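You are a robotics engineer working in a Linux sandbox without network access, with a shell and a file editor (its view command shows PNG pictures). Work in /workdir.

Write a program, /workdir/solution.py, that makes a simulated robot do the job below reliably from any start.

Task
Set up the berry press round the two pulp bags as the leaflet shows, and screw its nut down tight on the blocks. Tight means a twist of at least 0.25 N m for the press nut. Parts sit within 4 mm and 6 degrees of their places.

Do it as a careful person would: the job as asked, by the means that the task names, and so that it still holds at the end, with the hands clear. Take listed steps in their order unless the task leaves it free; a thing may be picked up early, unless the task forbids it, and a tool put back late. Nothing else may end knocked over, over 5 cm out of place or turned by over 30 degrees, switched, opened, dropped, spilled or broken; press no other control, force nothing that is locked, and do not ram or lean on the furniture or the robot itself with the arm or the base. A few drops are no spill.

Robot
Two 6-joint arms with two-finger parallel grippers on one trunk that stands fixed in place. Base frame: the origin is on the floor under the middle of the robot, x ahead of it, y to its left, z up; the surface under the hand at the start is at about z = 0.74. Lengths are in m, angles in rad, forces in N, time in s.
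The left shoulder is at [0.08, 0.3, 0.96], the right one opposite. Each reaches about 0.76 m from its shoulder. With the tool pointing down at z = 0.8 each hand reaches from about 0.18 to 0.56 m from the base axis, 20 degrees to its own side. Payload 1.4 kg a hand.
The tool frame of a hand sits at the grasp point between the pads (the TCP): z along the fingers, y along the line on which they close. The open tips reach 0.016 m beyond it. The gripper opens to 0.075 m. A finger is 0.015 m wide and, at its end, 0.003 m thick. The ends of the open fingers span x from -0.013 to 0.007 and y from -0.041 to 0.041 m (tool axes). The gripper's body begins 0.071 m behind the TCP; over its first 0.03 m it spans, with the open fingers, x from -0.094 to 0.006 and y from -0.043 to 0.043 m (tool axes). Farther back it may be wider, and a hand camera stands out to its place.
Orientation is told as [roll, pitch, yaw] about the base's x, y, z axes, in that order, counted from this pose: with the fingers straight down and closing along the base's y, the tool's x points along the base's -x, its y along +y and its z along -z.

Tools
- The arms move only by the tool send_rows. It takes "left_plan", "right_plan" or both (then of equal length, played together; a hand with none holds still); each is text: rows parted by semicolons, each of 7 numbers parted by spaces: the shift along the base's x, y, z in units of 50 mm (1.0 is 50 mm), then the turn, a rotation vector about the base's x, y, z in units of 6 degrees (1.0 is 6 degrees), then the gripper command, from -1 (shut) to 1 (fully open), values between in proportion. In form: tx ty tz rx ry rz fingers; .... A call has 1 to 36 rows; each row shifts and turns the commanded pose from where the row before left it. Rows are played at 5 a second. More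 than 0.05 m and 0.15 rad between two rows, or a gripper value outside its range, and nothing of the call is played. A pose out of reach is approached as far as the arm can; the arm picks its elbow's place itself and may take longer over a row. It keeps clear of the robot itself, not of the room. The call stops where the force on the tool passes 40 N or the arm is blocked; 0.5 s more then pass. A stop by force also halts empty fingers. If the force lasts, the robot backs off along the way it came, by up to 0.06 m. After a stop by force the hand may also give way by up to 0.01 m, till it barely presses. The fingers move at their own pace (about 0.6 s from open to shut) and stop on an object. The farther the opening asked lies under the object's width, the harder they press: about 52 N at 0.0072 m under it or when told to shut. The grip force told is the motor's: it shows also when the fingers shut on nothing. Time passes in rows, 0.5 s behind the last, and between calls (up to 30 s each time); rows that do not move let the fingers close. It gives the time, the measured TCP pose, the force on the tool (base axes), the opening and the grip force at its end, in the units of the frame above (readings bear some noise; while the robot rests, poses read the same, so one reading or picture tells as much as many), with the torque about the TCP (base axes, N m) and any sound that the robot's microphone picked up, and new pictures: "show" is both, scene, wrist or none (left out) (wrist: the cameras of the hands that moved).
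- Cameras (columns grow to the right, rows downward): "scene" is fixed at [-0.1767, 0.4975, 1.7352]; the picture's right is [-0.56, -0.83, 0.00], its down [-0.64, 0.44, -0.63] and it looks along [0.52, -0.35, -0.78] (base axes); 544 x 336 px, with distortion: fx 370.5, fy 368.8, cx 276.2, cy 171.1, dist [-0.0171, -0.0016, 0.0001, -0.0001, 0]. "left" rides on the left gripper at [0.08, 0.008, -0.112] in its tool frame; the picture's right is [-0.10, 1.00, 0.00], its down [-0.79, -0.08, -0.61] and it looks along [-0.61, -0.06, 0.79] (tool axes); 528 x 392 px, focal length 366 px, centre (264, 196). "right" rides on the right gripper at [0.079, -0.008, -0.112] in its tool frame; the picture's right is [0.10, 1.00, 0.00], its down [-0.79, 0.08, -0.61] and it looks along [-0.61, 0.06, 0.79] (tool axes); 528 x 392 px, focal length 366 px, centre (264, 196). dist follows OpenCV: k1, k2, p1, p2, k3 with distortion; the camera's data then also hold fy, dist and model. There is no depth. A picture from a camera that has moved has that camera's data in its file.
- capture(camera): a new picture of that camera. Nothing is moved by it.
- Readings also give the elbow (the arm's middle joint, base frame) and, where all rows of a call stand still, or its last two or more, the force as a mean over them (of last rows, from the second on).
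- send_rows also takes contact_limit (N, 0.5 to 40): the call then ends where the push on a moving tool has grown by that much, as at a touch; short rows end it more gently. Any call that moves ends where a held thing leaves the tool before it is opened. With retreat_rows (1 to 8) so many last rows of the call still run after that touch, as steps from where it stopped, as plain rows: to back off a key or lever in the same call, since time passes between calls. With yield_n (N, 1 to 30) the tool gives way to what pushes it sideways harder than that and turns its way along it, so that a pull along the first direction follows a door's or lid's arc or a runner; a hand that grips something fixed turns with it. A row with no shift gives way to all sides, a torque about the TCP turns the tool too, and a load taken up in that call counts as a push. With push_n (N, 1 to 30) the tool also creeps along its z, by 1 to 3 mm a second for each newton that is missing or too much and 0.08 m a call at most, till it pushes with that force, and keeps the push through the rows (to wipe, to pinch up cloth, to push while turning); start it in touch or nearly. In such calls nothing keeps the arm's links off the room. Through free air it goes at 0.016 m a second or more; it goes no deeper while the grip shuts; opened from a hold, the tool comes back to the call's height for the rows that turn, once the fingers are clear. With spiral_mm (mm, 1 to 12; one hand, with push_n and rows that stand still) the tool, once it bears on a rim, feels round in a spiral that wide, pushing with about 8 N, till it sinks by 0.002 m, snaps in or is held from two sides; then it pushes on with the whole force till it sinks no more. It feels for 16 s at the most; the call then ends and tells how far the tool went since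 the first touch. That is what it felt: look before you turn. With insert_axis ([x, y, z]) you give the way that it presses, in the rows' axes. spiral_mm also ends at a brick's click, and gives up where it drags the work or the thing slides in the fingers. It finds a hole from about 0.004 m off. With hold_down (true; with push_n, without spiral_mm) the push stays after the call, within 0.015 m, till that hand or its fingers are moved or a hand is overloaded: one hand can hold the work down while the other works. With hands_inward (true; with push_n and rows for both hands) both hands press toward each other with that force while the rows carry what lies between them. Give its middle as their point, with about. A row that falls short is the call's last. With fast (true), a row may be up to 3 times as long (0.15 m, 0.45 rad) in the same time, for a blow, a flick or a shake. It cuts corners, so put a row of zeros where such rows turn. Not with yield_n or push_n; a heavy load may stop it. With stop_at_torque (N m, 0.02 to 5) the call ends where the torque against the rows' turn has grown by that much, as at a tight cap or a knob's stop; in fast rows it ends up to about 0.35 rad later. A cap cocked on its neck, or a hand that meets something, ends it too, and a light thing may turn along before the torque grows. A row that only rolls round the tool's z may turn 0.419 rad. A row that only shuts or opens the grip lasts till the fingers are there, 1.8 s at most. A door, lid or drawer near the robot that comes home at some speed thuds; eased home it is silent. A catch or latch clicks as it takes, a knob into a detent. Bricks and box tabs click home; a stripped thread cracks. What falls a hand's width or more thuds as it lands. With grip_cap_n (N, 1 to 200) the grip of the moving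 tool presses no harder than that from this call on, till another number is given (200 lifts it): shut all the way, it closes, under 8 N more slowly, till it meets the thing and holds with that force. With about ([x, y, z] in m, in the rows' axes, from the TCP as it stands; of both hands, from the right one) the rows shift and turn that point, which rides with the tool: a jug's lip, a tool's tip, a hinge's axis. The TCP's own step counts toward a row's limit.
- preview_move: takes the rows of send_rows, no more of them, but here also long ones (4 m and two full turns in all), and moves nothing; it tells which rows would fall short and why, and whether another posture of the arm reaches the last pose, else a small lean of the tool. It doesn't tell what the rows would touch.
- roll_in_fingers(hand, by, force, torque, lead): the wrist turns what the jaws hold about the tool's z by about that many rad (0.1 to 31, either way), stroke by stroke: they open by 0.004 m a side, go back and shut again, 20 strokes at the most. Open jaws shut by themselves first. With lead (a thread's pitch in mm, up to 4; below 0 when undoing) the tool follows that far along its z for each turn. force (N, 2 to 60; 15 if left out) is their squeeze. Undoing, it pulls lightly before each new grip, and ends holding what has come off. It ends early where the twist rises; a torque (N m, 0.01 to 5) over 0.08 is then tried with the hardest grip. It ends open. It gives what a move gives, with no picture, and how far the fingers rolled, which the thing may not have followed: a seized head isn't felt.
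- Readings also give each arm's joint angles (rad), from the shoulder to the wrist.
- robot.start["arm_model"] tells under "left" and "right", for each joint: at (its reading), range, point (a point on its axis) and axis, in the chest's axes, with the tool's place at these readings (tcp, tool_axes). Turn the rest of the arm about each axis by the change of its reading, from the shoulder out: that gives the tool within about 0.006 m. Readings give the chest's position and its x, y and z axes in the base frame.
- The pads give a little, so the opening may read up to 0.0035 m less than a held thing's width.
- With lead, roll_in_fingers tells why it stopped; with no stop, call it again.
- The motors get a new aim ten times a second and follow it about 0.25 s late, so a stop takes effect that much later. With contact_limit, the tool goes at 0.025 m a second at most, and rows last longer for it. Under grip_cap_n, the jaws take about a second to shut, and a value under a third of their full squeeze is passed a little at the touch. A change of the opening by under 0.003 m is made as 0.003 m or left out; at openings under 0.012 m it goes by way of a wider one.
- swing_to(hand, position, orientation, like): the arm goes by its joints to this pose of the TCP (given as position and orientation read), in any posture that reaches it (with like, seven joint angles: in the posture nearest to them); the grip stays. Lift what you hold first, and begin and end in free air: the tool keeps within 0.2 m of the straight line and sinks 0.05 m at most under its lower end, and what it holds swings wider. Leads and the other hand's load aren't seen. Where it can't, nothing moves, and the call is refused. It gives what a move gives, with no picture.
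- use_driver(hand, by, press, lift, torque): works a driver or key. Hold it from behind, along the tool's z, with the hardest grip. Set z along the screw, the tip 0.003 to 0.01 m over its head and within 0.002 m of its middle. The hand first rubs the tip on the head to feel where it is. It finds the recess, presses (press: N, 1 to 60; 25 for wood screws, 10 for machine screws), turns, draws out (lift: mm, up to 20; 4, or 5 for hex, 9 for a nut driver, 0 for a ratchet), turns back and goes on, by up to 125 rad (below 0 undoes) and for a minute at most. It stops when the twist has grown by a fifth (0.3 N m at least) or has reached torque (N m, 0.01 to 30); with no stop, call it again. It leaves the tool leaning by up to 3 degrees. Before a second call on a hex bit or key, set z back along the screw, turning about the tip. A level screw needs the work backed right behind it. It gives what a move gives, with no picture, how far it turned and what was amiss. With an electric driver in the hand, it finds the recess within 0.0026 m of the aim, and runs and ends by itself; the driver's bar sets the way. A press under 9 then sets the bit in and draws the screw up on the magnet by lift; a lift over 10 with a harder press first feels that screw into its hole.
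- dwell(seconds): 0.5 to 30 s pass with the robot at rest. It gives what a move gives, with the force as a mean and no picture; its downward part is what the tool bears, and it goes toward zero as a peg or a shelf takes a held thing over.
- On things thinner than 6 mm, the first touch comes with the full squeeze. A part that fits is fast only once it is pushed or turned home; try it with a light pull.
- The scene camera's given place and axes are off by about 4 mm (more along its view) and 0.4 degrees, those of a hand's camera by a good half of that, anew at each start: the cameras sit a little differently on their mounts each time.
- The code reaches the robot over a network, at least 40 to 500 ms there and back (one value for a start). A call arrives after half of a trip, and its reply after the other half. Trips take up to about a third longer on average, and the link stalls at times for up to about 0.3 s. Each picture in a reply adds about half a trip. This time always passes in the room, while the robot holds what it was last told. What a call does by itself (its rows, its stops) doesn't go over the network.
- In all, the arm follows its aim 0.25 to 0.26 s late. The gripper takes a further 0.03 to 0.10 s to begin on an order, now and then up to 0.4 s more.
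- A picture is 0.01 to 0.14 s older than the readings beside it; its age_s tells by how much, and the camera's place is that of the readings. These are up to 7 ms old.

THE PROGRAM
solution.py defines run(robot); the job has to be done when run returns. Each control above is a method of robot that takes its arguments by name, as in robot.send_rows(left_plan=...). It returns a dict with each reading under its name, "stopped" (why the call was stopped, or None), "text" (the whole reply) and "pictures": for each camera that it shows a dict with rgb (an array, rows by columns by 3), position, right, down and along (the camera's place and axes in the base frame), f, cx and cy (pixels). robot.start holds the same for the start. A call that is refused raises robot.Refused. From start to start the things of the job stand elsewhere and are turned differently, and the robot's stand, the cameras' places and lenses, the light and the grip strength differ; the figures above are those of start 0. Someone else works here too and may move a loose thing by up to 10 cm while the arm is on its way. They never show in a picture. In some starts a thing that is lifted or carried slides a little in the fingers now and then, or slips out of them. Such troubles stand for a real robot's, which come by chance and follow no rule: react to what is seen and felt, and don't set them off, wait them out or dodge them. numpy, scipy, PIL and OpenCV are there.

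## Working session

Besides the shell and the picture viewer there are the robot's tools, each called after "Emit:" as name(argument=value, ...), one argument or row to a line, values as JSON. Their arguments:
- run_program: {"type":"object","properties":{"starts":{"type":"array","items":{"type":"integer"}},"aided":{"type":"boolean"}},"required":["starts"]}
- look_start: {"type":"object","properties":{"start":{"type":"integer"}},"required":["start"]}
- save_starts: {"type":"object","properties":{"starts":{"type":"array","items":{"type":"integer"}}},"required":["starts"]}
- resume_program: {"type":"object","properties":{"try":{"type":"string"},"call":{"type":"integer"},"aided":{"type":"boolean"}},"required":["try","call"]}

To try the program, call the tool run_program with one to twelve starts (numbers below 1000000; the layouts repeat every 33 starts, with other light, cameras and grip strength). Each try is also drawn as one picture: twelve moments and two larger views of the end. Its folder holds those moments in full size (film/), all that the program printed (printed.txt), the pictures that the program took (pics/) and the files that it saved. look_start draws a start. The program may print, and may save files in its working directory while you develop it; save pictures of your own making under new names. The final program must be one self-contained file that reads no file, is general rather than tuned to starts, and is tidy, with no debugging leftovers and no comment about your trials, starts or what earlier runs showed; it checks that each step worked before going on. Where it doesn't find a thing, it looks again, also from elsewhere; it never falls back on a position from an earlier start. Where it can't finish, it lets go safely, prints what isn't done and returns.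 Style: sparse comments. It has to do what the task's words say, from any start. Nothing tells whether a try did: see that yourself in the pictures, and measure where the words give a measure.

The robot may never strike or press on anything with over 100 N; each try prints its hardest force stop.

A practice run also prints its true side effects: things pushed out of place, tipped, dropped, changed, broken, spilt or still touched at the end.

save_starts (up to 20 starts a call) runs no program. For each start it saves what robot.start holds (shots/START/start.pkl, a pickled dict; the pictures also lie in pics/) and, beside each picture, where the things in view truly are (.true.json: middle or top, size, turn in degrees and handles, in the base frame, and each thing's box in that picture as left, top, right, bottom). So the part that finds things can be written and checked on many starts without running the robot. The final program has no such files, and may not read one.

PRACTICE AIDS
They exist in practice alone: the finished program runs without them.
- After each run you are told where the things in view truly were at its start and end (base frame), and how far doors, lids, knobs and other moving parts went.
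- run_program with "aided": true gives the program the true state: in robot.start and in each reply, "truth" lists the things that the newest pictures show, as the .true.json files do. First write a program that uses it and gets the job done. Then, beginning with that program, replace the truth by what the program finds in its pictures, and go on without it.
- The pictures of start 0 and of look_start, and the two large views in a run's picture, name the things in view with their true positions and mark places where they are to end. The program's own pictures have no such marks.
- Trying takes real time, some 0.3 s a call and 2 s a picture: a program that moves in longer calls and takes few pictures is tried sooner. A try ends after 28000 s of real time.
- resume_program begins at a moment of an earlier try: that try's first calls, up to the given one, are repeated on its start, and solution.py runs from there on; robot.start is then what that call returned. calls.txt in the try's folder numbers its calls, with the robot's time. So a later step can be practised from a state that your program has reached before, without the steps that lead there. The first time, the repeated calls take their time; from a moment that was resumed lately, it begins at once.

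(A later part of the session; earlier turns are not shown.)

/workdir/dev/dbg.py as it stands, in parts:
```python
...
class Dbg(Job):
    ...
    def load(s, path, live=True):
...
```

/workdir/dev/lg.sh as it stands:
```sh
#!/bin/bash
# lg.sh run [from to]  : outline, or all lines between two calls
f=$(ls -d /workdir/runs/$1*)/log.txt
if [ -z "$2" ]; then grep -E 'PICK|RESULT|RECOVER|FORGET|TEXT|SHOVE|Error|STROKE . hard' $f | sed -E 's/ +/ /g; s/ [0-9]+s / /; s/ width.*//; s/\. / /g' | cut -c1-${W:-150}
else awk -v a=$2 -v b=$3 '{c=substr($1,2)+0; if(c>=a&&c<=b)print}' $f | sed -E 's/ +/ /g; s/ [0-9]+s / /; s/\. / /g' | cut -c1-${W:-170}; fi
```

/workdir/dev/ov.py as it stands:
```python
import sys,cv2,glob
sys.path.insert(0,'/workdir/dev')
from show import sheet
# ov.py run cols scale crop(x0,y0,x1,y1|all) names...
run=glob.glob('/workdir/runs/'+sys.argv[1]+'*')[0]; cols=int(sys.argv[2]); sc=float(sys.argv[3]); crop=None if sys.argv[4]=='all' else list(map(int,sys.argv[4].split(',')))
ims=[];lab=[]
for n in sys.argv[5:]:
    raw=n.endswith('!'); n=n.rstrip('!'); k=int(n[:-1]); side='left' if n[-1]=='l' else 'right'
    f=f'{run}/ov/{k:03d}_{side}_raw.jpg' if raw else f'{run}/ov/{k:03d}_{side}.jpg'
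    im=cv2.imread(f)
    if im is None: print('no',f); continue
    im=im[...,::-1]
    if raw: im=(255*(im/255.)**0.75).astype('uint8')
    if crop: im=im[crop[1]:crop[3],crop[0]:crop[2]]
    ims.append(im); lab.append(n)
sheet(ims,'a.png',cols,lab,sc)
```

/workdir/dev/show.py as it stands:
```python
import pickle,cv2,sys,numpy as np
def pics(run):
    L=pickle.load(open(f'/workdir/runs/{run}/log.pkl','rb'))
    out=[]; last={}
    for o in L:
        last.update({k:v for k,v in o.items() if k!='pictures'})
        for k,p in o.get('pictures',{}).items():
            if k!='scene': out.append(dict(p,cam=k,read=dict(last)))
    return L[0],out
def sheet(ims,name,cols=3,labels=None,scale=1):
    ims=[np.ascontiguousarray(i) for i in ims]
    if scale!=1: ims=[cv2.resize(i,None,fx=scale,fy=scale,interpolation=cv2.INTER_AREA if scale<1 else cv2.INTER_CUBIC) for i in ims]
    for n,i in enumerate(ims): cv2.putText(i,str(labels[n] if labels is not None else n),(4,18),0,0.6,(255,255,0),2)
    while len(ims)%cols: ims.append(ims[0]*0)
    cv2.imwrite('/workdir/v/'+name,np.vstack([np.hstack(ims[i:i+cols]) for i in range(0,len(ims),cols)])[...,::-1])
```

Emit:
run_program(
  starts=[200,202,205,215,216,217],
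)

```text
start 200: the program ran to its end; ended at 2052 s after 586 calls; force stops 0; side effects: none; picture: runs/033_start200/film.png
truly, at the start (base frame, m): pulp bag middle [0.526, -0.211, 0.771], turned 114.0 degrees; basket half middle [0.72, -0.116, 0.787], turned 87.0 degrees; brass staple middle [0.392, -0.268, 0.766], turned -83.0 degrees; half-round board middle [0.427, 0.126, 0.758], turned 83.0 degrees; press block middle [0.369, -0.387, 0.753], turned -71.0 degrees; pulp bag middle [0.622, 0.169, 0.771], turned 69.0 degrees; basket half middle [0.588, 0.335, 0.787], turned 29.0 degrees; brass staple middle [0.384, -0.203, 0.766], turned -83.0 degrees; half-round board middle [0.428, 0.332, 0.758], turned -47.0 degrees; press block middle [0.5, -0.336, 0.753], turned -115.0 degrees; press nut middle [0.403, 0.001, 0.758], turned 114.0 degrees; staple holder middle [0.388, -0.236, 0.754], turned -83.0 degrees
truly, at the end (base frame, m): pulp bag middle [0.591, -0.057, 0.816], turned -90.0 degrees; basket half middle [0.591, 0.018, 0.827], turned 91.0 degrees; half-round board middle [0.427, 0.126, 0.758], turned 83.0 degrees; press block middle [0.369, -0.387, 0.753], turned -71.0 degrees; pulp bag middle [0.59, 0.015, 0.816], turned 88.0 degrees; basket half middle [0.593, -0.06, 0.827], turned -88.0 degrees; half-round board middle [0.428, 0.332, 0.758], turned -47.0 degrees; press block middle [0.5, -0.336, 0.753], turned -115.0 degrees; press nut middle [0.403, 0.001, 0.758], turned 114.0 degrees; staple holder middle [0.379, -0.236, 0.754], turned -76.0 degrees
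Setback: the right arm was stopped.
Setback: the bag slipped from the right hand.
drop half(596,329,830 y29 l1)
Setback: the half slipped.
drop staple(565,-108,927 y93 l6)
Setback: the staple slipped.
Setback: the staple can't be put down with this grip.
Setback: the staple can't be put down with this grip.
Setback: the staple is not where it was put.
Setback: the right arm was stopped.
Setback: the staple slipped from the right hand.
Setback: the staple can't be put down with this grip.
Setback: the staple can't be put down with this grip.
Setback: the staple can't be put down with this grip.
Setback: the staple can't be put down with this grip.
Setback: the staple can't be put down with this grip.
Setback: the staple can't be put down with this grip.
Not done: a staple is not in its place; a staple is not in its place; a board is not in its place; a board is not in its place; a block is not in its place; a block is not in its place; a nut is not in its place; the nut is not tight.
misfits bag 0.67 bag 0.54 hal 0.56 hal 0.41 | real 2544s

start 202: the program ran to its end; ended at 1137 s after 386 calls; force stops 0; side effects: none; picture: runs/033_start202/film.png
truly, at the start (base frame, m): pulp bag middle [0.501, -0.27, 0.771], turned 70.0 degrees; basket half middle [0.624, -0.43, 0.787], turned -57.0 degrees; brass staple middle [0.389, -0.254, 0.766], turned -74.0 degrees; half-round board middle [0.425, 0.132, 0.758], turned -164.0 degrees; press block middle [0.286, -0.42, 0.753], turned 88.0 degrees; pulp bag middle [0.547, 0.073, 0.771], turned 88.0 degrees; basket half middle [0.548, 0.242, 0.787], turned 2.0 degrees; brass staple middle [0.371, -0.191, 0.766], turned -74.0 degrees; half-round board middle [0.394, 0.313, 0.758], turned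 -155.0 degrees; press block middle [0.428, -0.429, 0.753], turned -91.0 degrees; press nut middle [0.317, -0.061, 0.758], turned -42.0 degrees; staple holder middle [0.38, -0.222, 0.754], turned -74.0 degrees; leaflet middle [0.779, 0.222, 0.873], turned -81.0 degrees
truly, at the end (base frame, m): pulp bag middle [0.49, -0.035, 0.816], turned 88.0 degrees; basket half middle [0.491, -0.109, 0.827], turned -90.0 degrees; brass staple middle [0.574, -0.068, 0.857], turned -85.0 degrees; half-round board middle [0.49, -0.034, 0.865], turned 90.0 degrees; press block middle [0.514, -0.069, 0.896], turned 90.0 degrees; pulp bag middle [0.49, -0.106, 0.816], turned -89.0 degrees; basket half middle [0.49, -0.029, 0.827], turned 90.0 degrees; brass staple middle [0.407, -0.069, 0.857], turned -88.0 degrees; half-round board middle [0.49, -0.105, 0.865], turned -90.0 degrees; press block middle [0.467, -0.069, 0.896], turned 89.0 degrees; press nut middle [0.49, -0.07, 0.927], turned -169.0 degrees; staple holder middle [0.38, -0.222, 0.754], turned -74.0 degrees
drop half(543,242,829 y2 l0)
Setback: the half slipped.
drop staple(571,-69,897 y-88 l0)
Setback: the staple slipped.
The press is set up and its nut is tight.
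misfits bag 0.53 bag 0.35 boa 0.13 boa 0.24 blo 0.23 blo 0.31 nut 0.04 sta 0.28 hal 0.41 hal 0.28 sta 0.56 | real 1495s

start 205: the program ran to its end; ended at 1251 s after 425 calls; force stops 0; side effects: none; picture: runs/033_start205/film.png
truly, at the start (base frame, m): pulp bag middle [0.424, -0.256, 0.771], turned 39.0 degrees; basket half middle [0.534, -0.445, 0.787], turned -146.0 degrees; brass staple middle [0.228, -0.287, 0.766], turned -102.0 degrees; half-round board middle [0.277, 0.151, 0.758], turned -78.0 degrees; press block middle [0.236, -0.399, 0.753], turned -91.0 degrees; pulp bag middle [0.486, 0.093, 0.771], turned -32.0 degrees; basket half middle [0.465, 0.304, 0.787], turned 98.0 degrees; half-round board middle [0.28, 0.289, 0.758], turned 146.0 degrees; press block middle [0.346, -0.46, 0.753], turned -31.0 degrees; press nut middle [0.288, 0.002, 0.758], turned 77.0 degrees; staple holder middle [0.235, -0.255, 0.754], turned -102.0 degrees; leaflet middle [0.7, 0.162, 0.873], turned -90.0 degrees
truly, at the end (base frame, m): pulp bag middle [0.44, -0.035, 0.816], turned 88.0 degrees; basket half middle [0.441, -0.11, 0.827], turned -91.0 degrees; brass staple middle [0.358, -0.07, 0.857], turned -91.0 degrees; half-round board middle [0.441, -0.106, 0.865], turned -90.0 degrees; press block middle [0.463, -0.07, 0.896], turned -90.0 degrees; pulp bag middle [0.441, -0.106, 0.816], turned -89.0 degrees; basket half middle [0.442, -0.031, 0.827], turned 89.0 degrees; brass staple middle [0.524, -0.072, 0.857], turned -90.0 degrees; half-round board middle [0.44, -0.034, 0.865], turned 90.0 degrees; press block middle [0.416, -0.07, 0.896], turned 89.0 degrees; press nut middle [0.44, -0.07, 0.927], turned 11.0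 degrees; staple holder middle [0.237, -0.255, 0.754], turned -104.0 degrees
drop half(453,3,867 y90 l0)
Setback: the half slipped.
Setback: the right arm was stopped.
drop nut(294,3,941 y77 l1)
Setback: the nut slipped.
The press is set up and its nut is tight.
misfits bag 0.43 bag 0.44 boa 0.09 boa 0.13 blo 0.31 blo 0.30 sta 0.19 sta 0.20 hal 0.36 hal 0.47 nut 0.09 | real 1654s

start 215: the program ran to its end; ended at 2372 s after 482 calls; force stops 10, the hardest at 67 N; side effects: press bench is still touched; picture: runs/033_start215/film.png
truly, at the start (base frame, m): pulp bag middle [0.46, -0.208, 0.771], turned -77.0 degrees; basket half middle [0.516, -0.441, 0.787], turned 7.0 degrees; brass staple middle [0.327, -0.243, 0.766], turned -89.0 degrees; half-round board middle [0.341, 0.144, 0.758], turned -42.0 degrees; press block middle [0.269, -0.306, 0.753], turned -92.0 degrees; pulp bag middle [0.59, -0.145, 0.771], turned 159.0 degrees; basket half middle [0.426, 0.378, 0.787], turned -121.0 degrees; brass staple middle [0.326, -0.177, 0.766], turned -89.0 degrees; half-round board middle [0.335, 0.256, 0.758], turned 89.0 degrees; press block middle [0.377, -0.409, 0.753], turned 92.0 degrees; press nut middle [0.298, -0.039, 0.758], turned 159.0 degrees; staple holder middle [0.326, -0.21, 0.754], turned -89.0 degrees; leaflet middle [0.72, 0.255, 0.873], turned -72.0 degrees
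truly, at the end (base frame, m): pulp bag middle [0.49, -0.056, 0.816], turned -88.0 degrees; basket half middle [0.491, -0.059, 0.827], turned -90.0 degrees; brass staple middle [0.748, -0.075, 0.745], turned -64.0 degrees; half-round board middle [0.341, 0.144, 0.758], turned -42.0 degrees; press block middle [0.269, -0.306, 0.753], turned -92.0 degrees; pulp bag middle [0.489, 0.014, 0.816], turned 87.0 degrees; basket half middle [0.492, 0.02, 0.827], turned 90.0 degrees; brass staple middle [0.493, -0.056, 0.852], turned -89.0 degrees; half-round board middle [0.335, 0.256, 0.758], turned 89.0 degrees; press block middle [0.377, -0.409, 0.753], turned 92.0 degrees; press nut middle [0.298, -0.039, 0.758], turned 159.0 degrees; leaflet middle [0.72, 0.255, 0.873], turned -72.0 degrees; staple holder middle [0.327, -0.209, 0.754], turned -89.0 degrees
drop bag(583,-142,893 y159 l0)
Setback: the bag slipped.
drop staple(514,-59,937 y89 l0)
Setback: the staple slipped.
Setback: the staple is not where it was put.
Setback: no way to move a staple was found.
Setback: no way to move a staple was found.
Setback: the right hand is blocked.
Setback: the right arm was stopped.
Setback: the right arm was stopped.
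Setback: the right arm was stopped.
Setback: the right arm was stopped.
Setback: the right arm was stopped.
Setback: the right arm was stopped.
Setback: the right arm was stopped.
Setback: the right arm was stopped.
Setback: the right arm was stopped.
Setback: the right arm was stopped.
Not done: a staple is not in its place; a staple is not in its place; a board is not in its place; a board is not in its place; a block is not in its place; a block is not in its place; a nut is not in its place; the nut is not tight.
misfits bag 0.52 bag 0.71 hal 0.38 hal 0.46 | real 4012s

start 216: the program ran to its end; ended at 1800 s after 451 calls; force stops 0; side effects: press nut on the floor; picture: runs/033_start216/film.png
truly, at the start (base frame, m): pulp bag middle [0.726, -0.092, 0.771], turned -64.0 degrees; basket half middle [0.481, -0.403, 0.787], turned 17.0 degrees; brass staple middle [0.301, -0.26, 0.766], turned -91.0 degrees; half-round board middle [0.373, 0.164, 0.758], turned 81.0 degrees; press block middle [0.372, -0.351, 0.753], turned 76.0 degrees; pulp bag middle [0.561, 0.111, 0.771], turned 37.0 degrees; basket half middle [0.5, 0.38, 0.787], turned 38.0 degrees; brass staple middle [0.303, -0.194, 0.766], turned -91.0 degrees; half-round board middle [0.315, 0.309, 0.758], turned 99.0 degrees; press block middle [0.502, -0.181, 0.753], turned 63.0 degrees; press nut middle [0.317, -0.037, 0.758], turned -3.0 degrees; staple holder middle [0.302, -0.227, 0.754], turned -91.0 degrees; leaflet middle [0.758, 0.259, 0.873], turned -84.0 degrees
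truly, at the end (base frame, m): pulp bag middle [0.489, -0.057, 0.816], turned -88.0 degrees; basket half middle [0.49, -0.061, 0.827], turned -90.0 degrees; brass staple middle [0.407, -0.021, 0.857], turned -91.0 degrees; half-round board middle [0.491, 0.016, 0.865], turned 90.0 degrees; press block middle [0.515, -0.019, 0.896], turned 88.0 degrees; basket half middle [0.49, 0.019, 0.827], turned 90.0 degrees; brass staple middle [0.573, -0.02, 0.857], turned -91.0 degrees; half-round board middle [0.489, -0.054, 0.865], turned -90.0 degrees; press block middle [0.467, -0.016, 0.896], turned 87.0 degrees; press nut middle [0.124, -0.521, 0.024], turned 170.0 degrees; staple holder middle [0.303, -0.226, 0.754], turned -91.0 degrees
drop bag(523,50,862 y71 l7)
Setback: the bag slipped.
drop nut(466,-22,986 y38 l2)
Setback: the nut slipped.
Setback: not found: nut.
Setback: not found: nut.
Setback: not found: nut.
Not done: a nut is not in its place; the nut is not tight.
misfits bag 0.67 boa 0.47 boa 0.28 blo 1.10 blo 0.32 sta 0.27 sta 0.21 bag 0.44 hal 0.23 hal 0.13 | real 2133s

start 217: the program ran to its end; ended at 1512 s after 466 calls; force stops 0; side effects: none; picture: runs/033_start217/film.png
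truly, at the start (base frame, m): pulp bag middle [0.543, -0.233, 0.771], turned -17.0 degrees; basket half middle [0.422, -0.439, 0.787], turned -127.0 degrees; brass staple middle [0.359, -0.21, 0.766], turned -70.0 degrees; half-round board middle [0.374, 0.178, 0.758], turned 103.0 degrees; press block middle [0.371, -0.305, 0.753], turned -179.0 degrees; pulp bag middle [0.569, 0.16, 0.771], turned 46.0 degrees; basket half middle [0.582, 0.324, 0.787], turned 113.0 degrees; brass staple middle [0.337, -0.148, 0.766], turned -70.0 degrees; half-round board middle [0.39, 0.353, 0.758], turned -6.0 degrees; press block middle [0.43, -0.104, 0.753], turned 81.0 degrees; press nut middle [0.351, 0.048, 0.758], turned -72.0 degrees; staple holder middle [0.348, -0.179, 0.754], turned -70.0 degrees; leaflet middle [0.821, 0.275, 0.873], turned -82.0 degrees
truly, at the end (base frame, m): pulp bag middle [0.539, -0.055, 0.816], turned -88.0 degrees; basket half middle [0.539, -0.06, 0.827], turned -91.0 degrees; brass staple middle [0.624, -0.021, 0.857], turned -93.0 degrees; half-round board middle [0.541, 0.017, 0.865], turned 90.0 degrees; press block middle [0.564, -0.02, 0.896], turned -94.0 degrees; basket half middle [0.541, 0.02, 0.827], turned 89.0 degrees; brass staple middle [0.457, -0.019, 0.857], turned 89.0 degrees; half-round board middle [0.54, -0.055, 0.865], turned -90.0 degrees; press block middle [0.516, -0.02, 0.896], turned 89.0 degrees; press nut middle [0.54, -0.02, 0.927], turned -152.0 degrees; staple holder middle [0.347, -0.18, 0.754], turned -69.0 degrees
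drop bag(521,-123,866 y-71 l13)
Setback: the bag slipped.
Setback: the right arm was stopped.
Setback: the bag is not where it was.
drop staple(385,-121,844 y-72 l0)
Setback: the staple slipped.
The press is set up and its nut is tight.
misfits bag 0.56 boa 0.29 boa 0.19 blo 0.21 blo 0.58 nut 0.06 sta 0.61 bag 0.71 hal 0.29 hal 0.24 sta 0.27 | real 1871s
```

```bash
cd /workdir; dev/lg.sh 033_start200 | grep -v RESULT | cut -c1-190
```

```text
c0 RECOVER 
c6 PICK bag(629,167,771 y69 l0) left grip [34 34 50.] tilt 49
c26 PICK bag(534,-214,771 y114 l0) right grip [36 6 51.] tilt 7
c46 PICK bag(472,-188,772 y-160 l2) right grip [ 34 -34 60.] tilt 42
c66 PICK bag(594,-57,816 y-86 l0) right grip [ 34 -34 59.] tilt 49
c71 TEXT ['stopped in row 9 (right hand): the held thing left the tool; the commanded pose is now the measured one']
c71 RECOVER the right arm was stopped
c72 FORGET bag(607,-51,917 y-87 l3)
c72 RECOVER the right arm was stopped
c85 PICK bag(579,-58,817 y-96 l1) left grip [ 34 -34 59.] tilt 49
c106 PICK bag(593,-58,816 y-89 l1) left grip [ 34 -34 59.] tilt 49
c128 PICK half(600,333,788 y28 l0) left grip [69 16 97.] tilt 42
c137 TEXT DROP half(596,329,830 y29 l1)
c139 FORGET half(595,329,828 y29 l1)
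c139 RECOVER the half slipped
c146 PICK half(550,336,788 y1 l0) left grip [ 58 -41 97.] tilt 49
c167 PICK half(730,-118,787 y87 l0) right grip [38 59 96.] tilt 56
c185 PICK staple(393,-205,766 y96 l0) right grip [ 0 4 47.] tilt 56
c192 TEXT DROP staple(565,-108,927 y93 l6)
c193 TEXT ['heard: thud']
c194 FORGET staple(564,-108,927 y93 l6)
c194 RECOVER the staple slipped
c207 TEXT TUMBLED staple [ 0.516 -0.11 0.75 ] 4 0.66
c207 PICK staple(401,-271,766 y96 l1) right grip [ 0 4 47.] tilt 56
c214 RECOVER the staple can't be put down with this grip
c236 PICK staple(394,-206,766 y97 l0) right grip [ 0 4 47.] tilt 56
c246 RECOVER the staple can't be put down with this grip
c268 PICK staple(389,-208,766 y100 l0) right grip [ 0 4 47.] tilt 56
c292 FORGET staple(686,-28,856 y91 l0)
c292 RECOVER the staple is not where it was put
c306 TEXT TUMBLED staple [ 0.692 -0.03 0.878] 4 0.45
c309 TEXT TUMBLED staple [0.412 0.57 0.878] 2 0.45
c312 TEXT TUMBLED staple [0.412 0.53 0.894] 2 0.45
c312 PICK half(603,-69,827 y-89 l0) right grip [ 69 -16 98.] tilt 35
c331 SHOVE-UPRIGHT staple(525,-123,752 y40 l102)
c331 PICK staple(525,-123,752 y40 l102) right grip [-14 -8 8.] tilt 76
c348 SHOVED True staple(368,-90,757 y-157 l102)
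c348 FORGET staple(368,-90,757 y-157 l102)
c355 PICK staple(372,-85,746 y28 l92) right grip [ 0 16 40.] tilt 68
c376 PICK staple(518,-23,857 y93 l0) right grip [ 0 13 48.] tilt 52
c381 TEXT ['stopped in row 6 (right hand): the held thing left the tool; the commanded pose is now the measured one']
c381 RECOVER the right arm was stopped
c382 FORGET staple(520,-21,936 y93 l0)
c382 RECOVER the right arm was stopped
c389 PICK staple(518,-24,857 y-87 l1) right grip [ 0 -6 50.] tilt 28
c405 PICK staple(387,-208,766 y-80 l0) right grip [ 0 -4 47.] tilt 56
c413 RECOVER the staple can't be put down with this grip
c437 PICK staple(387,-209,766 y-80 l0) right grip [ 0 -4 47.] tilt 56
c445 RECOVER the staple can't be put down with this grip
c467 FORGET staple(689,-29,864 y88 l4)
c473 TEXT TUMBLED staple [ 0.684 -0.038 0.87 ] 4 0.64
c473 PICK staple(386,-208,766 y-79 l0) right grip [ 0 2 47.] tilt 56
c483 RECOVER the staple can't be put down with this grip
c507 PICK staple(382,-209,766 y-75 l0) right grip [ 0 2 47.] tilt 56
c516 RECOVER the staple can't be put down with this grip
c540 PICK staple(381,-208,766 y-77 l0) right grip [ 0 2 47.] tilt 56
c548 RECOVER the staple can't be put down with this grip
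c572 PICK staple(379,-207,766 y-75 l0) right grip [ 0 2 47.] tilt 56
c582 TEXT ["stopped in row 11 (right hand): the force on the tool changed by as much as was asked; the commanded pose now lies on the row's line, as f
c585 TEXT ['heard: thud, thud']
```

```bash
cd /workdir && dev/lg.sh 033_start200 207 236 | grep -v trial | head -24;  dev/lg.sh 033_start200 268 292 | grep -v trial; dev/lg.sh 033_start200 26 106 | grep -E "RESULT|PUT"
```

```text
c207 move r 1 [-2.2 -1.7 -2.7|-0.2 0.1 -0.2] F [-1 -1 -1.] op 0.0
c207 TEXT TUMBLED staple [ 0.516 -0.11 0.75 ] 4 0.66
c207 FOUND [ 0.33 -0.62 1.01 0.59] press(596,-23,836 y0 l0) leaflet(879,307,873 y-81 l0) bag(599,12,817 y87 l1) holder(397,-238,754 y96 l0) board(437,124,758 y83 l0) boar
c207 PICK staple(401,-271,766 y96 l1) right grip [ 0 4 47.] tilt 56 width 33.6
c208 move r 1 [1.3 2.2 -1.4|0.6 0.3 0.2] F [ 2 -2 2.] op 53.1
c208 see r staple n74 e0.79 c0.89 [-0.2 0.6 -0.1|0.0 0.1 0.4] 
c209 move r 4 [0.4 -0.7 -1.5|0.2 0.4 -0.2] F [-2 1 4.] op 53.1
c209 see r staple n78 e0.74 c0.93 [0.2 -0.3 0.1|-0.0 0.1 -0.7] 
c211 move r 4 [0.9 0.4 0.7|0.0 -0.3 -0.1] F [ 1 0 -5.] op 33.3
c211 see r staple n143 e0.65 c0.93 [-0.2 -0.2 0.5|0.6 -0.5 0.2] 
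c211 see r staple n135 e0.73 c0.91 [-2.2 -0.0 3.0|0.3 -5.9 0.4] 
c211 PUT staple 1 [ 0.683 -0.023 0.851] cost 3.0
c213 move r 2 [-8.3 1.1 3.4|0.1 0.5 0.5] F [-8 -4 0.] op 33.3
c213 see r staple n133 e0.72 c0.90 [-0.2 0.1 0.2|-0.3 -0.9 -0.1] 
c213 see r staple n133 e0.72 c0.89 [-0.4 0.1 0.4|-0.4 -1.7 -0.2] 
c214 move r 3 [-11.6 -3.4 -15.4|-1.1 2.8 0.2] F [ 0 -0 2.] op 33.3
c214 see r staple n133 e0.69 c0.91 [-0.4 0.0 0.6|-0.1 -1.0 -0.1] 
c214 see r staple n134 e0.69 c0.92 [-1.5 0.0 1.9|-0.2 -3.0 -0.2] 
c214 RECOVER the staple can't be put down with this grip
c215 move r 4 [-2.4 -2.5 -7.2|-0.5 1.0 -0.0] F [ 2 1 -3.] op 33.3
c215 PUT staple None [ 0.394 -0.205 0.749] cost 0.0
c216 move r 3 [-0.2 0.7 -0.4|-0.2 0.4 -0.0] F [-3 0 1.] op 33.3
c216 see r staple n133 e0.73 c0.90 [-0.0 -0.0 -0.0|0.0 -0.2 -0.0] 
c217 move l 1 [-0.9 -1.5 -2.1|-0.9 0.1 0.3] F [-0 4 0.] op 0.0
c268 FOUND [ 0.33 -0.62 1.01 0.59] press(596,-23,836 y0 l0) leaflet(879,307,873 y-81 l0) bag(600,13,817 y87 l1) holder(394,-239,754 y100 l0) board(437,124,758 y83 l0) boa
c268 PICK staple(389,-208,766 y100 l0) right grip [ 0 4 47.] tilt 56 width 33.6
c269 move l 1 [0.4 -0.6 -0.8|-0.7 -0.0 -0.1] F [-4 -2 -3.] op 0.0
c270 move r 1 [2.1 0.3 -3.0|-0.3 1.1 -0.4] F [0 2 2.] op 53.8
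c270 see r staple n74 e0.81 c0.88 [-1.1 -0.2 -0.3|-0.0 0.6 1.0] 
c271 move r 4 [1.7 0.5 0.1|0.2 0.0 -0.1] F [ 4 2 -3.] op 53.8
c272 move r 4 [-1.5 1.0 -2.1|-0.1 0.6 0.0] F [ 0 -1 4.] op 53.8
c272 see r staple n81 e0.74 c0.93 [-0.4 0.1 0.2|-0.2 0.4 -0.2] 
c273 move r 4 [2.0 0.8 1.0|0.3 -0.5 0.0] F [ 2 -0 -5.] op 53.8
c274 move r 4 [0.8 0.4 0.8|0.2 -0.2 0.0] F [ 0 0 -3.] op 53.8
c276 move r 4 [-1.8 1.8 -0.6|-0.4 0.5 0.3] F [ 1 -2 -5.] op 33.3
c276 see r staple n145 e0.71 c0.93 [-0.9 0.2 1.6|0.3 -2.4 0.5] 
c276 see r staple n134 e0.75 c0.90 [-1.7 0.2 2.8|0.4 -5.0 0.5] 
c276 PUT staple 1 [ 0.684 -0.024 0.851] cost 3.0
c277 move r 3 [-0.9 -2.7 2.3|0.0 0.0 -0.0] F [ 0 -1 2.] op 33.0
c277 see r staple n139 e0.68 c0.89 [1.0 -0.0 0.2|-0.2 0.7 -0.1] 
c277 see r staple n137 e0.70 c0.91 [0.8 0.1 1.8|0.1 -1.9 0.3] 
c278 move l 1 [-0.3 -1.6 5.5|-0.1 0.0 -0.7] F [-3 1 0.] op 0.0
c279 see rl staple n140 e0.71 c0.90 [0.8 -0.0 -0.6|-0.3 1.0 -0.3] 
c279 see rl staple n134 e0.73 c0.92 [0.1 0.0 1.4|-0.2 -3.5 -0.1] 
c280 move r 4 [-1.0 -3.0 -2.6|-0.4 0.9 -0.2] F [9 4 0.] op 33.0
c281 see rl staple n116 e0.71 c0.90 [-0.0 0.0 0.2|-0.1 0.1 -0.1] 
c281 see rl staple n114 e0.70 c0.93 [-1.8 -0.0 3.5|-0.2 -5.7 -0.2] 
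c282 move r 4 [-0.4 -1.5 -2.8|-0.5 0.4 -0.1] F [11 4 -0.] op 33.0
c283 move r 4 [-0.2 -1.3 -2.3|-0.4 0.4 -0.0] F [-1 -2 -3.] op 33.0
c284 move r 4 [-0.5 -1.1 -2.3|-0.3 0.3 -0.0] F [12 4 -1.] op 33.0
c285 move r 4 [0.5 -1.0 2.6|-0.4 -0.3 -0.3] F [2 1 3.] op 33.0
c286 see rl staple n67 e0.80 c0.90 [-0.1 0.0 0.2|-0.1 -0.1 -0.0] 
c286 let go [-0.0 1.7 14.0|10.8 0.1 -0.0]
c287 move r 1 [0.4 -0.6 0.6|0.0 -0.1 0.0] F [-5 -2 -2.] op 33.0
c289 move r 4 [1.9 1.6 -2.0|0.4 -0.6 0.1] F [ 3 0 -2.] op 42.2
c290 see rl staple n36 e0.30 c0.75 [0.9 -2.4 -0.3|0.7 0.2 -0.4] 
c291 move r 2 [1.2 0.1 6.3|-0.1 -1.8 -0.6] F [-4 -1 1.] op 0.0
c291 see r staple n34 e0.25 c0.41 [0.0 -0.0 0.0|0.0 0.0 0.0] BAD:half
c292 move l 1 [0.7 1.8 -2.5|-0.1 -0.4 0.5] F [ 6 -2 1.] op 0.0
c292 see l staple n18 e0.17 c0.70 [0.0 0.0 0.0|-0.0 0.0 -0.0] BAD:half
c292 FORGET staple(686,-28,856 y91 l0)
c292 RECOVER the staple is not where it was put
c292 SURVEY
c26 RESULT bag [-1.5 -0.3 -0.5|1.1 -0.1 -1.9] misfit 0.36
c34 PUT bag None [ 0.505 -0.177 0.74 ] cost 0.0
c46 RESULT bag [1.2 0.6 1.1|-1.6 -1.5 -0.1] stop
c52 PUT bag -1 [ 0.598 -0.022 0.785] cost 0.0
c66 RESULT bag [-7.0 1.5 0.4|0.3 0.7 3.2] misfit 1.20
c90 PUT bag -1 [ 0.599 -0.023 0.785] cost 0.0
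c106 RESULT bag [-7.9 1.4 0.3|0.3 1.2 0.7] misfit 1.73
```

```bash
cd /workdir && dev/lg.sh 033_start215 | cut -c1-230 | sed -n '12,60p'
```

```text
c90 RESULT half [0.7 1.1 0.4|0.1 -0.0 0.1] misfit 0.32
c90 PICK half(426,374,788 y-121 l0) left grip [61 35 96.] tilt 0
c108 RESULT half [1.1 1.3 0.3|0.1 -0.2 0.4] misfit 0.38
c108 PICK staple(321,-179,765 y90 l0) right grip [ 0 -2 49.] tilt 36
c114 TEXT DROP staple(514,-59,937 y89 l0)
c116 FORGET staple(514,-59,937 y89 l0)
c116 RECOVER the staple slipped
c129 TEXT TUMBLED staple [ 0.476 -0.062 0.854] 4 0.66
c129 PICK staple(321,-245,766 y90 l0) right grip [ 0 -2 49.] tilt 36
c150 TEXT ['heard: thud']
c154 FORGET staple(575,-23,857 y89 l0)
c154 RECOVER the staple is not where it was put
c162 SHOVE-UPRIGHT staple(490,-60,852 y91 l91)
c162 SHOVED False staple(490,-60,852 y91 l91)
c162 SHOVE staple(696,-25,743 y-97 l86)
c162 SHOVED False staple(696,-25,743 y-97 l86)
c162 SHOVE-UPRIGHT staple(696,-25,743 y-97 l86)
c162 SHOVED False staple(696,-25,743 y-97 l86)
c162 RECOVER no way to move a staple was found
c170 SHOVE-UPRIGHT staple(490,-60,852 y91 l91)
c170 SHOVED False staple(490,-60,852 y91 l91)
c170 SHOVE staple(696,-25,743 y-97 l85)
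c170 SHOVED False staple(696,-25,743 y-97 l85)
c170 SHOVE-UPRIGHT staple(696,-25,743 y-97 l85)
c170 SHOVED False staple(696,-25,743 y-97 l85)
c170 RECOVER no way to move a staple was found
c178 SHOVE-UPRIGHT staple(490,-60,852 y91 l91)
c178 SHOVED False staple(490,-60,852 y91 l91)
c178 SHOVE staple(695,-25,743 y-97 l85)
c187 SHOVED True staple(695,-125,743 y-97 l85)
c187 FORGET staple(695,-125,743 y-97 l85)
c200 TEXT TUMBLED staple [ 0.676 -0.102 0.75 ] 4 0.60
c200 SHOVE-UPRIGHT staple(490,-60,852 y91 l90)
c200 SHOVED False staple(490,-60,852 y91 l90)
c200 SHOVE staple(687,-105,744 y95 l89)
c208 SHOVED True staple(587,-105,744 y95 l89)
c208 FORGET staple(587,-105,744 y95 l89)
c221 TEXT TUMBLED staple [ 0.676 -0.102 0.75 ] 4 0.60
c221 SHOVE-UPRIGHT staple(490,-60,852 y91 l90)
c221 SHOVED False staple(490,-60,852 y91 l90)
c221 SHOVE staple(688,-106,744 y-85 l89)
c230 SHOVED True staple(602,-156,744 y-85 l89)
c230 FORGET staple(602,-156,744 y-85 l89)
c243 TEXT TUMBLED staple [ 0.684 -0.102 0.75 ] 4 0.59
c243 SHOVE-UPRIGHT staple(490,-60,852 y91 l90)
c243 SHOVED False staple(490,-60,852 y91 l90)
c243 SHOVE staple(694,-104,743 y-82 l85)
c252 SHOVED True staple(590,-164,743 y-82 l85)
c252 FORGET staple(590,-164,743 y-82 l85)
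```

```bash
cd /workdir && dev/lg.sh 033_start215 129 154 | grep -v -E "trial|FOUND" | cut -c1-120; dev/lg.sh 033_start215 | cut -c1-260 | tail -32 | head -14; python3 dev/ov.py 033_start215 4 0.7 all 139r 141l 143r 145r 145l 147r 147l 152r
```

```text
c129 move r 1 [-1.2 0.5 0.7|-0.0 0.3 -0.1] F [ 4 -0 1.] op 0.0
c129 TEXT TUMBLED staple [ 0.476 -0.062 0.854] 4 0.66
c129 PICK staple(321,-245,766 y90 l0) right grip [ 0 -2 49.] tilt 36 width 33.6
c130 move r 1 [1.7 0.0 -0.9|0.3 0.0 -0.2] F [ 3 1 -2.] op 53.2
c130 see r staple n65 e0.84 c0.91 [-0.6 -0.1 0.0|0.0 0.1 -0.2] 
c131 move r 4 [-1.7 0.8 -0.1|-0.1 0.4 0.2] F [ 0 -1 4.] op 53.2
c131 see r staple n69 e0.64 c0.88 [0.0 0.1 0.0|0.0 0.0 -0.1] 
c133 move r 4 [-1.3 -0.2 0.4|0.0 -0.2 0.2] F [ 1 -0 -4.] op 33.2
c133 see r staple n119 e0.68 c0.85 [-0.2 0.1 -0.1|-0.1 0.1 0.3] 
c133 see r staple n121 e0.73 c0.86 [-0.1 0.1 -0.3|-0.0 0.4 0.4] 
c133 PUT staple 1 [ 0.571 -0.024 0.841] cost 0.0
c134 move r 2 [1.6 0.8 2.1|0.1 0.2 -0.4] F [-9 -5 -2.] op 33.2
c134 see r staple n121 e0.68 c0.83 [0.2 0.1 -0.4|-0.3 -0.0 -0.3] 
c134 see r staple n118 e0.60 c0.88 [-1.0 -0.0 3.3|-0.1 0.5 0.0] 
c135 move l 1 [1.0 3.1 -0.6|0.3 0.3 -0.1] F [-1 2 1.] op 0.0
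c136 see rl staple n121 e0.69 c0.83 [0.2 -0.0 -0.5|-0.1 0.0 -0.2] 
c136 see rl staple n118 e0.60 c0.87 [-0.5 -0.4 1.9|0.2 0.6 -0.0] 
c137 move r 4 [1.3 -0.1 1.3|0.3 -0.3 0.1] F [8 5 1.] op 33.2
c138 see rl staple n58 e0.68 c0.75 [-0.1 0.0 -0.0|0.0 -0.1 -0.0] 
c138 see rl staple n55 e0.73 c0.82 [1.7 0.1 1.3|-0.1 0.8 -0.1] 
c139 move r 4 [0.5 -0.9 0.3|0.1 -0.3 0.1] F [10 7 2.] op 33.2
c140 move r 4 [-0.5 0.5 2.2|0.0 -0.0 0.1] F [-2 -2 0.] op 33.2
c141 see rl staple n24 e0.38 c0.61 [-0.0 0.1 0.2|-0.1 0.0 0.0] 
c141 see rl staple n24 e0.40 c0.62 [-0.2 0.1 0.4|-0.1 -0.3 0.1] 
c141 see rl staple n24 e0.46 c0.61 [1.4 0.5 -1.2|-0.6 1.5 -0.1] 
c141 see rl staple n27 e0.07 c0.14 [-0.1 0.0 0.2|-0.0 -0.1 0.0] BAD:staple
c141 see rl staple n24 e0.53 c0.75 [13.1 -0.5 1.1|-0.2 2.7 -0.7] 
c141 see rl staple n29 e0.45 c0.75 [11.9 -0.2 -1.6|-0.1 3.9 -0.4] 
c141 see rl staple n23 e0.57 c0.63 [3.5 -0.3 -0.8|0.3 -1.0 -0.2] 
c141 see rl staple n29 e0.64 c0.61 [-8.6 0.5 10.0|-0.4 -9.6 0.8] 
c141 see rl staple n45 e0.37 c0.71 [1.7 0.8 -0.1|-0.9 4.2 -0.6] 
c141 see rl staple n60 e0.43 c0.58 [1.1 1.0 0.6|-1.0 4.4 -0.6] 
c141 see rl staple n35 e0.55 c0.72 [6.9 0.8 -6.7|-2.3 13.5 -0.4] 
c142 move r 4 [-1.1 -0.2 0.1|-0.1 0.1 0.2] F [ 5 4 -2.] op 33.2
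c143 see rl staple n45 e0.56 c0.44 [0.8 0.0 -0.1|-0.6 4.2 -0.1] 
c143 see rl staple n44 e0.56 c0.43 [-1.4 0.1 3.1|-0.2 -1.7 0.3] 
c144 move r 4 [-1.4 0.2 0.4|0.2 -0.0 0.1] F [ 7 5 -0.] op 33.2
c145 move r 4 [1.6 -0.2 3.5|0.5 -0.4 -0.1] F [2 0 1.] op 33.2
c146 move r 4 [0.5 1.5 2.9|0.5 -0.3 0.1] F [1 1 1.] op 33.2
c147 move r 4 [1.6 0.5 2.8|0.4 -0.8 -0.4] F [ 0 -1 2.] op 33.2
c148 see rl staple n17 e0.39 c0.37 [-0.1 0.1 0.2|-0.1 -0.3 0.2] 
c148 see rl staple n16 e0.42 c0.37 [-0.4 0.0 1.5|-0.1 -1.0 0.2] 
c148 see rl staple n14 e0.46 c0.37 [-0.5 0.1 1.4|-0.2 -0.8 0.7] 
c148 let go [0.0 0.0 11.1|0.7 -1.4 -0.0]
c149 move r 1 [0.3 0.0 0.9|0.0 -0.1 -0.1] F [4 2 0.] op 33.2
c150 TEXT ['heard: thud']
c151 move r 4 [0.8 -1.3 -2.3|0.0 0.0 -0.1] F [-0 0 -4.] op 42.4
c152 see rl staple n19 e0.00 c0.00 [0.0 0.0 0.0|0.0 0.0 0.0] 
c153 move r 2 [0.8 -0.8 0.5|-0.6 -0.4 -0.1] F [6 4 0.] op 0.0
c153 see r staple n35 e0.00 c0.00 [0.0 0.0 0.0|0.0 0.0 0.0] BAD:staple
c154 move l 1 [0.2 -0.8 0.6|-0.1 -0.0 0.0] F [-7 2 -0.] op 0.0
c154 see l staple n35 e0.00 c0.00 [0.0 0.0 0.0|0.0 0.0 0.0] BAD:staple
c154 FORGET staple(575,-23,857 y89 l0)
c154 RECOVER the staple is not where it was put
c154 SURVEY
c428 FORGET staple(576,-223,743 y-70 l85)
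c435 SHOVE-UPRIGHT staple(490,-60,852 y91 l90)
c435 SHOVED False staple(490,-60,852 y91 l90)
c435 SHOVE staple(702,-93,745 y-65 l89)
c444 SHOVED True staple(633,-133,745 y-65 l89)
c444 FORGET staple(633,-133,745 y-65 l89)
c451 SHOVE-UPRIGHT staple(490,-61,852 y91 l91)
c451 SHOVED False staple(490,-61,852 y91 l91)
c451 SHOVE staple(703,-93,744 y-64 l89)
c459 SHOVED True staple(742,-82,744 y-64 l89)
c459 FORGET staple(742,-82,744 y-64 l89)
c466 SHOVE-UPRIGHT staple(490,-61,852 y91 l91)
c466 SHOVED False staple(490,-61,852 y91 l91)
c466 SHOVE staple(744,-82,744 y-64 l89)
no /workdir/runs/033_start215/ov/139_right.jpg
no /workdir/runs/033_start215/ov/145_right.jpg
no /workdir/runs/033_start215/ov/145_left.jpg
no /workdir/runs/033_start215/ov/147_right.jpg
no /workdir/runs/033_start215/ov/147_left.jpg[ WARN:0@0.007] global loadsave.cpp:275 findDecoder imread_('/workdir/runs/033_start215/ov/139_right.jpg'): can't open/read file: check file path/integrity
[ WARN:0@0.010] global loadsave.cpp:275 findDecoder imread_('/workdir/runs/033_start215/ov/145_right.jpg'): can't open/read file: check file path/integrity
[ WARN:0@0.010] global loadsave.cpp:275 findDecoder imread_('/workdir/runs/033_start215/ov/145_left.jpg'): can't open/read file: check file path/integrity
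[ WARN:0@0.010] global loadsave.cpp:275 findDecoder imread_('/workdir/runs/033_start215/ov/147_right.jpg'): can't open/read file: check file path/integrity
[ WARN:0@0.010] global loadsave.cpp:275 findDecoder imread_('/workdir/runs/033_start215/ov/147_left.jpg'): can't open/read file: check file path/integrity
```

```bash
cd /workdir && python3 dev/ov.py 033_start215 4 1.5 130,30,400,270 133r 134r! 136r! 136l 138r! 138l 141r! 141l! 143r 143l 148r! 148l!
```

```text
(no output)
```

View /workdir/v/a.png

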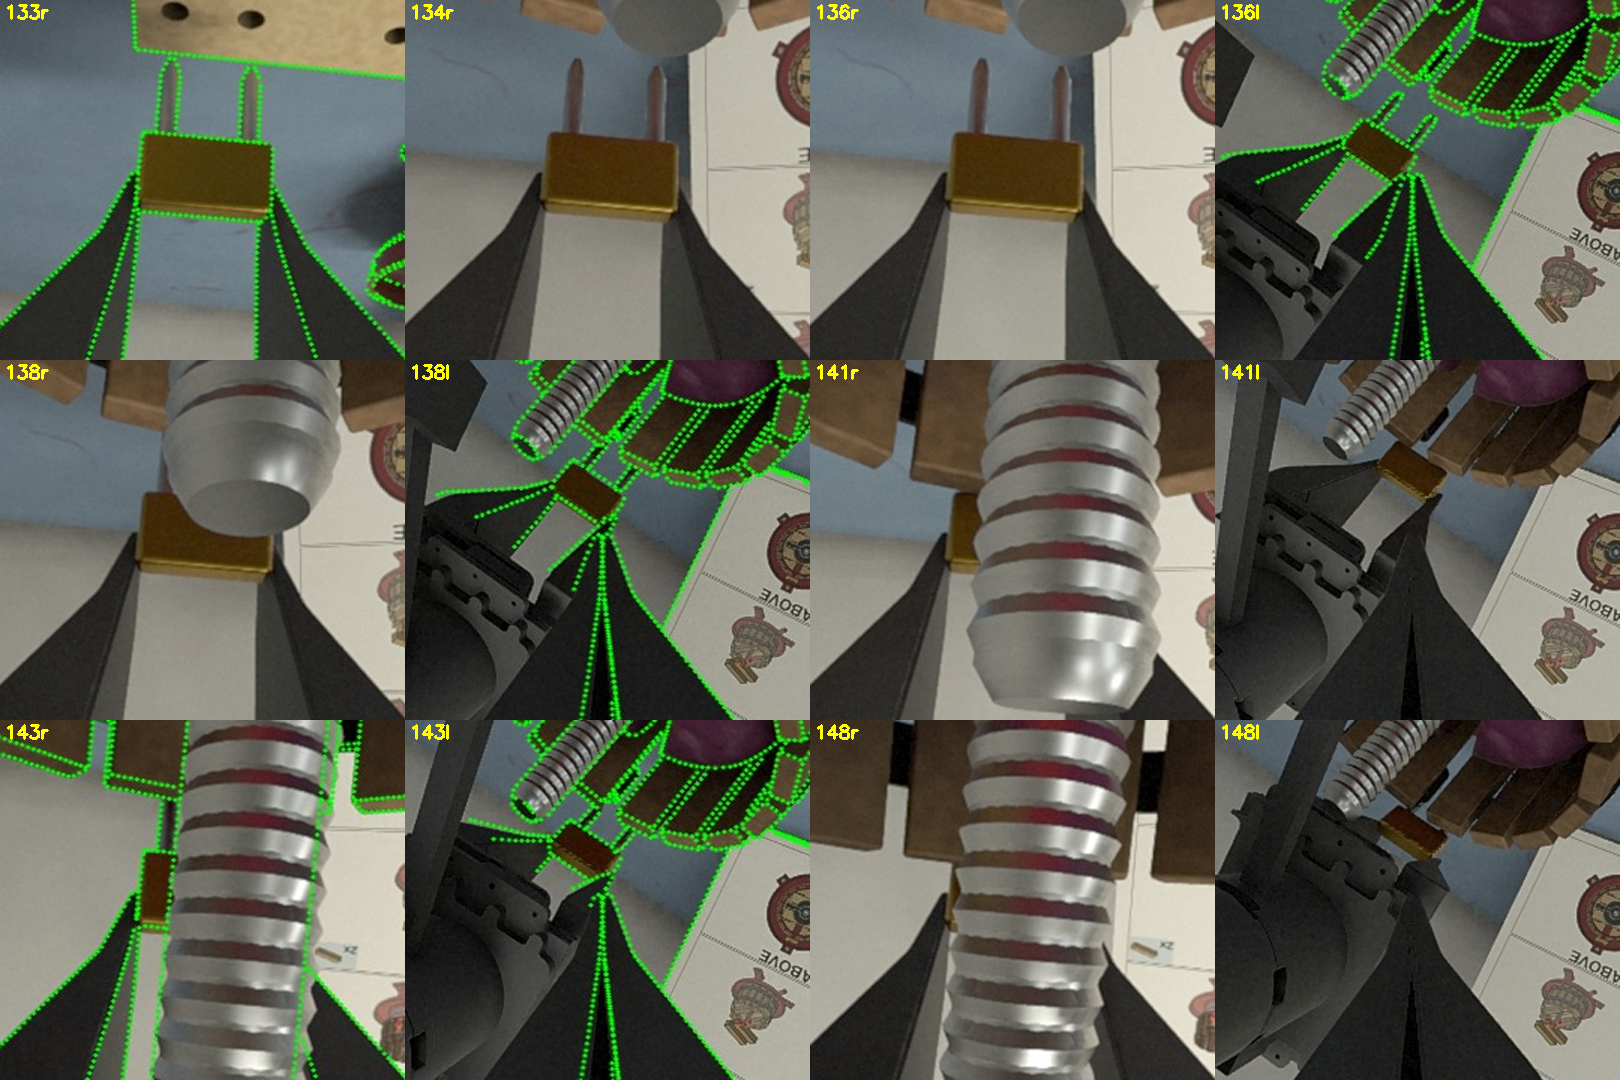

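```bash
cd /workdir && W=330 dev/lg.sh 033_start215 466 476 | grep -v -E "trial|FOUND|SURVEY" | head -24; dev/lg.sh 033_start215 200 208 | grep -v -E "trial|FOUND|SURVEY" | tail -12; python3 - <<'EOF'
import pickle,numpy as np
L=pickle.load(open('/workdir/dev/layouts.pkl','rb'))
print({n:tuple(np.round(L[n]['press'],2).tolist()) for n in (L if isinstance(L,dict) else range(len(L)))})
EOF
```

```text
c466 SHOVE-UPRIGHT staple(490,-61,852 y91 l91)
c466 SHOVED False staple(490,-61,852 y91 l91)
c466 SHOVE staple(744,-82,744 y-64 l89)
c467 move l 1 [-0.4 1.6 0.7|0.1 0.0 0.1] F [-3 -2 -4.] op 0.0
c469 move r 2 [-0.7 -5.7 2.4|-0.2 -1.0 -0.2] F [-4 -1 3.] op 0.0
c469 see r staple n94 e0.67 c0.73 [1.3 -2.1 0.0|-1.4 -1.3 -0.9] 
c470 move r 4 [0.1 -2.2 0.9|0.3 -0.4 -0.0] F [-4 -1 3.] op 0.0
c471 move r 4 [-0.2 -0.1 1.2|0.2 -0.3 0.2] F [-8 -3 4.] op 0.0
c472 move r 1 [33.3 11.1 53.4|2.6 -12.4 1.6] F [-5 -2 14.] op 0.0
c473 TEXT ['stopped in row 13 (right hand): the force on the tool passed its limit at 64 N (the readings are from after the stop); the commanded pose is now the measured one']
c473 RECOVER the right arm was stopped
c474 TEXT ['stopped in row 2 (right hand): the force on the tool passed its limit at 46 N (the readings are from after the stop); the commanded pose is now the measured one']
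c474 RECOVER the right arm was stopped
c475 TEXT ['stopped in row 3 (right hand): the force on the tool passed its limit at 46 N (the readings are from after the stop); the commanded pose is now the measured one']
c475 RECOVER the right arm was stopped
c476 TEXT ['stopped in row 3 (right hand): the force on the tool passed its limit at 67 N (the readings are from after the stop); the commanded pose is now the measured one']
c476 RECOVER the right arm was stopped
c200 SHOVED False staple(490,-60,852 y91 l90)
c200 SHOVE staple(687,-105,744 y95 l89)
c201 move r 1 [0.6 -0.3 1.0|0.1 0.0 0.3] F [-5 -1 3.] op 0.0
c201 see r staple n86 e0.79 c0.82 [-0.3 2.0 0.2|-0.4 -0.5 0.2] 
c202 move r 4 [-0.0 0.3 0.1|0.2 0.3 0.2] F [-4 -1 0.] op 0.0
c203 move r 4 [-0.6 -0.1 1.8|0.1 -0.1 0.0] F [-9 -1 4.] op 0.0
c204 move r 1 [19.4 9.9 37.4|4.8 -6.8 1.3] F [ 0 -2 14.] op 0.0
c206 move r 9 [28.1 -1.9 27.0|1.0 -8.0 -2.2] F [ 6 -2 3.] op 0.0
c207 move r 4 [-1.4 -2.2 1.0|-0.1 0.2 -0.2] F [ 5 0 -5.] op 0.0
c208 move r 4 [-1.5 -1.7 -1.6|-0.0 0.0 -0.2] F [ 2 1 -4.] op 0.0
c208 SHOVED True staple(587,-105,744 y95 l89)
c208 FORGET staple(587,-105,744 y95 l89)
{0: (0.49, 0.0), 1: (0.5, -0.03), 2: (0.59, -0.02), 3: (0.51, 0.09), 4: (0.49, -0.08), 5: (0.49, -0.08), 6: (0.49, 0.03), 7: (0.46, -0.08), 8: (0.49, -0.02), 9: (0.5, 0.04), 10: (0.49, -0.04), 11: (0.55, 0.01), 12: (0.49, -0.13), 13: (0.46, -0.02), 14: (0.51, 0.03), 15: (0.48, -0.07), 16: (0.5, 0.03), 17: (0.48, -0.02), 18: (0.54, -0.07), 19: (0.51, -0.07), 20: (0.49, 0.07), 21: (0.54, -0.03), 22: (0.49, -0.04), 23: (0.54, 0.02), 24: (0.51, 0.02), 25: (0.45, -0.06), 26: (0.53, -0.08), 27: (0.55, 0.03), 28: (0.49, -0.06), 29: (0.49, -0.04), 30: (0.55, 0.02), 31: (0.56, -0.08), 32: (0.52, 0.16)}
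```

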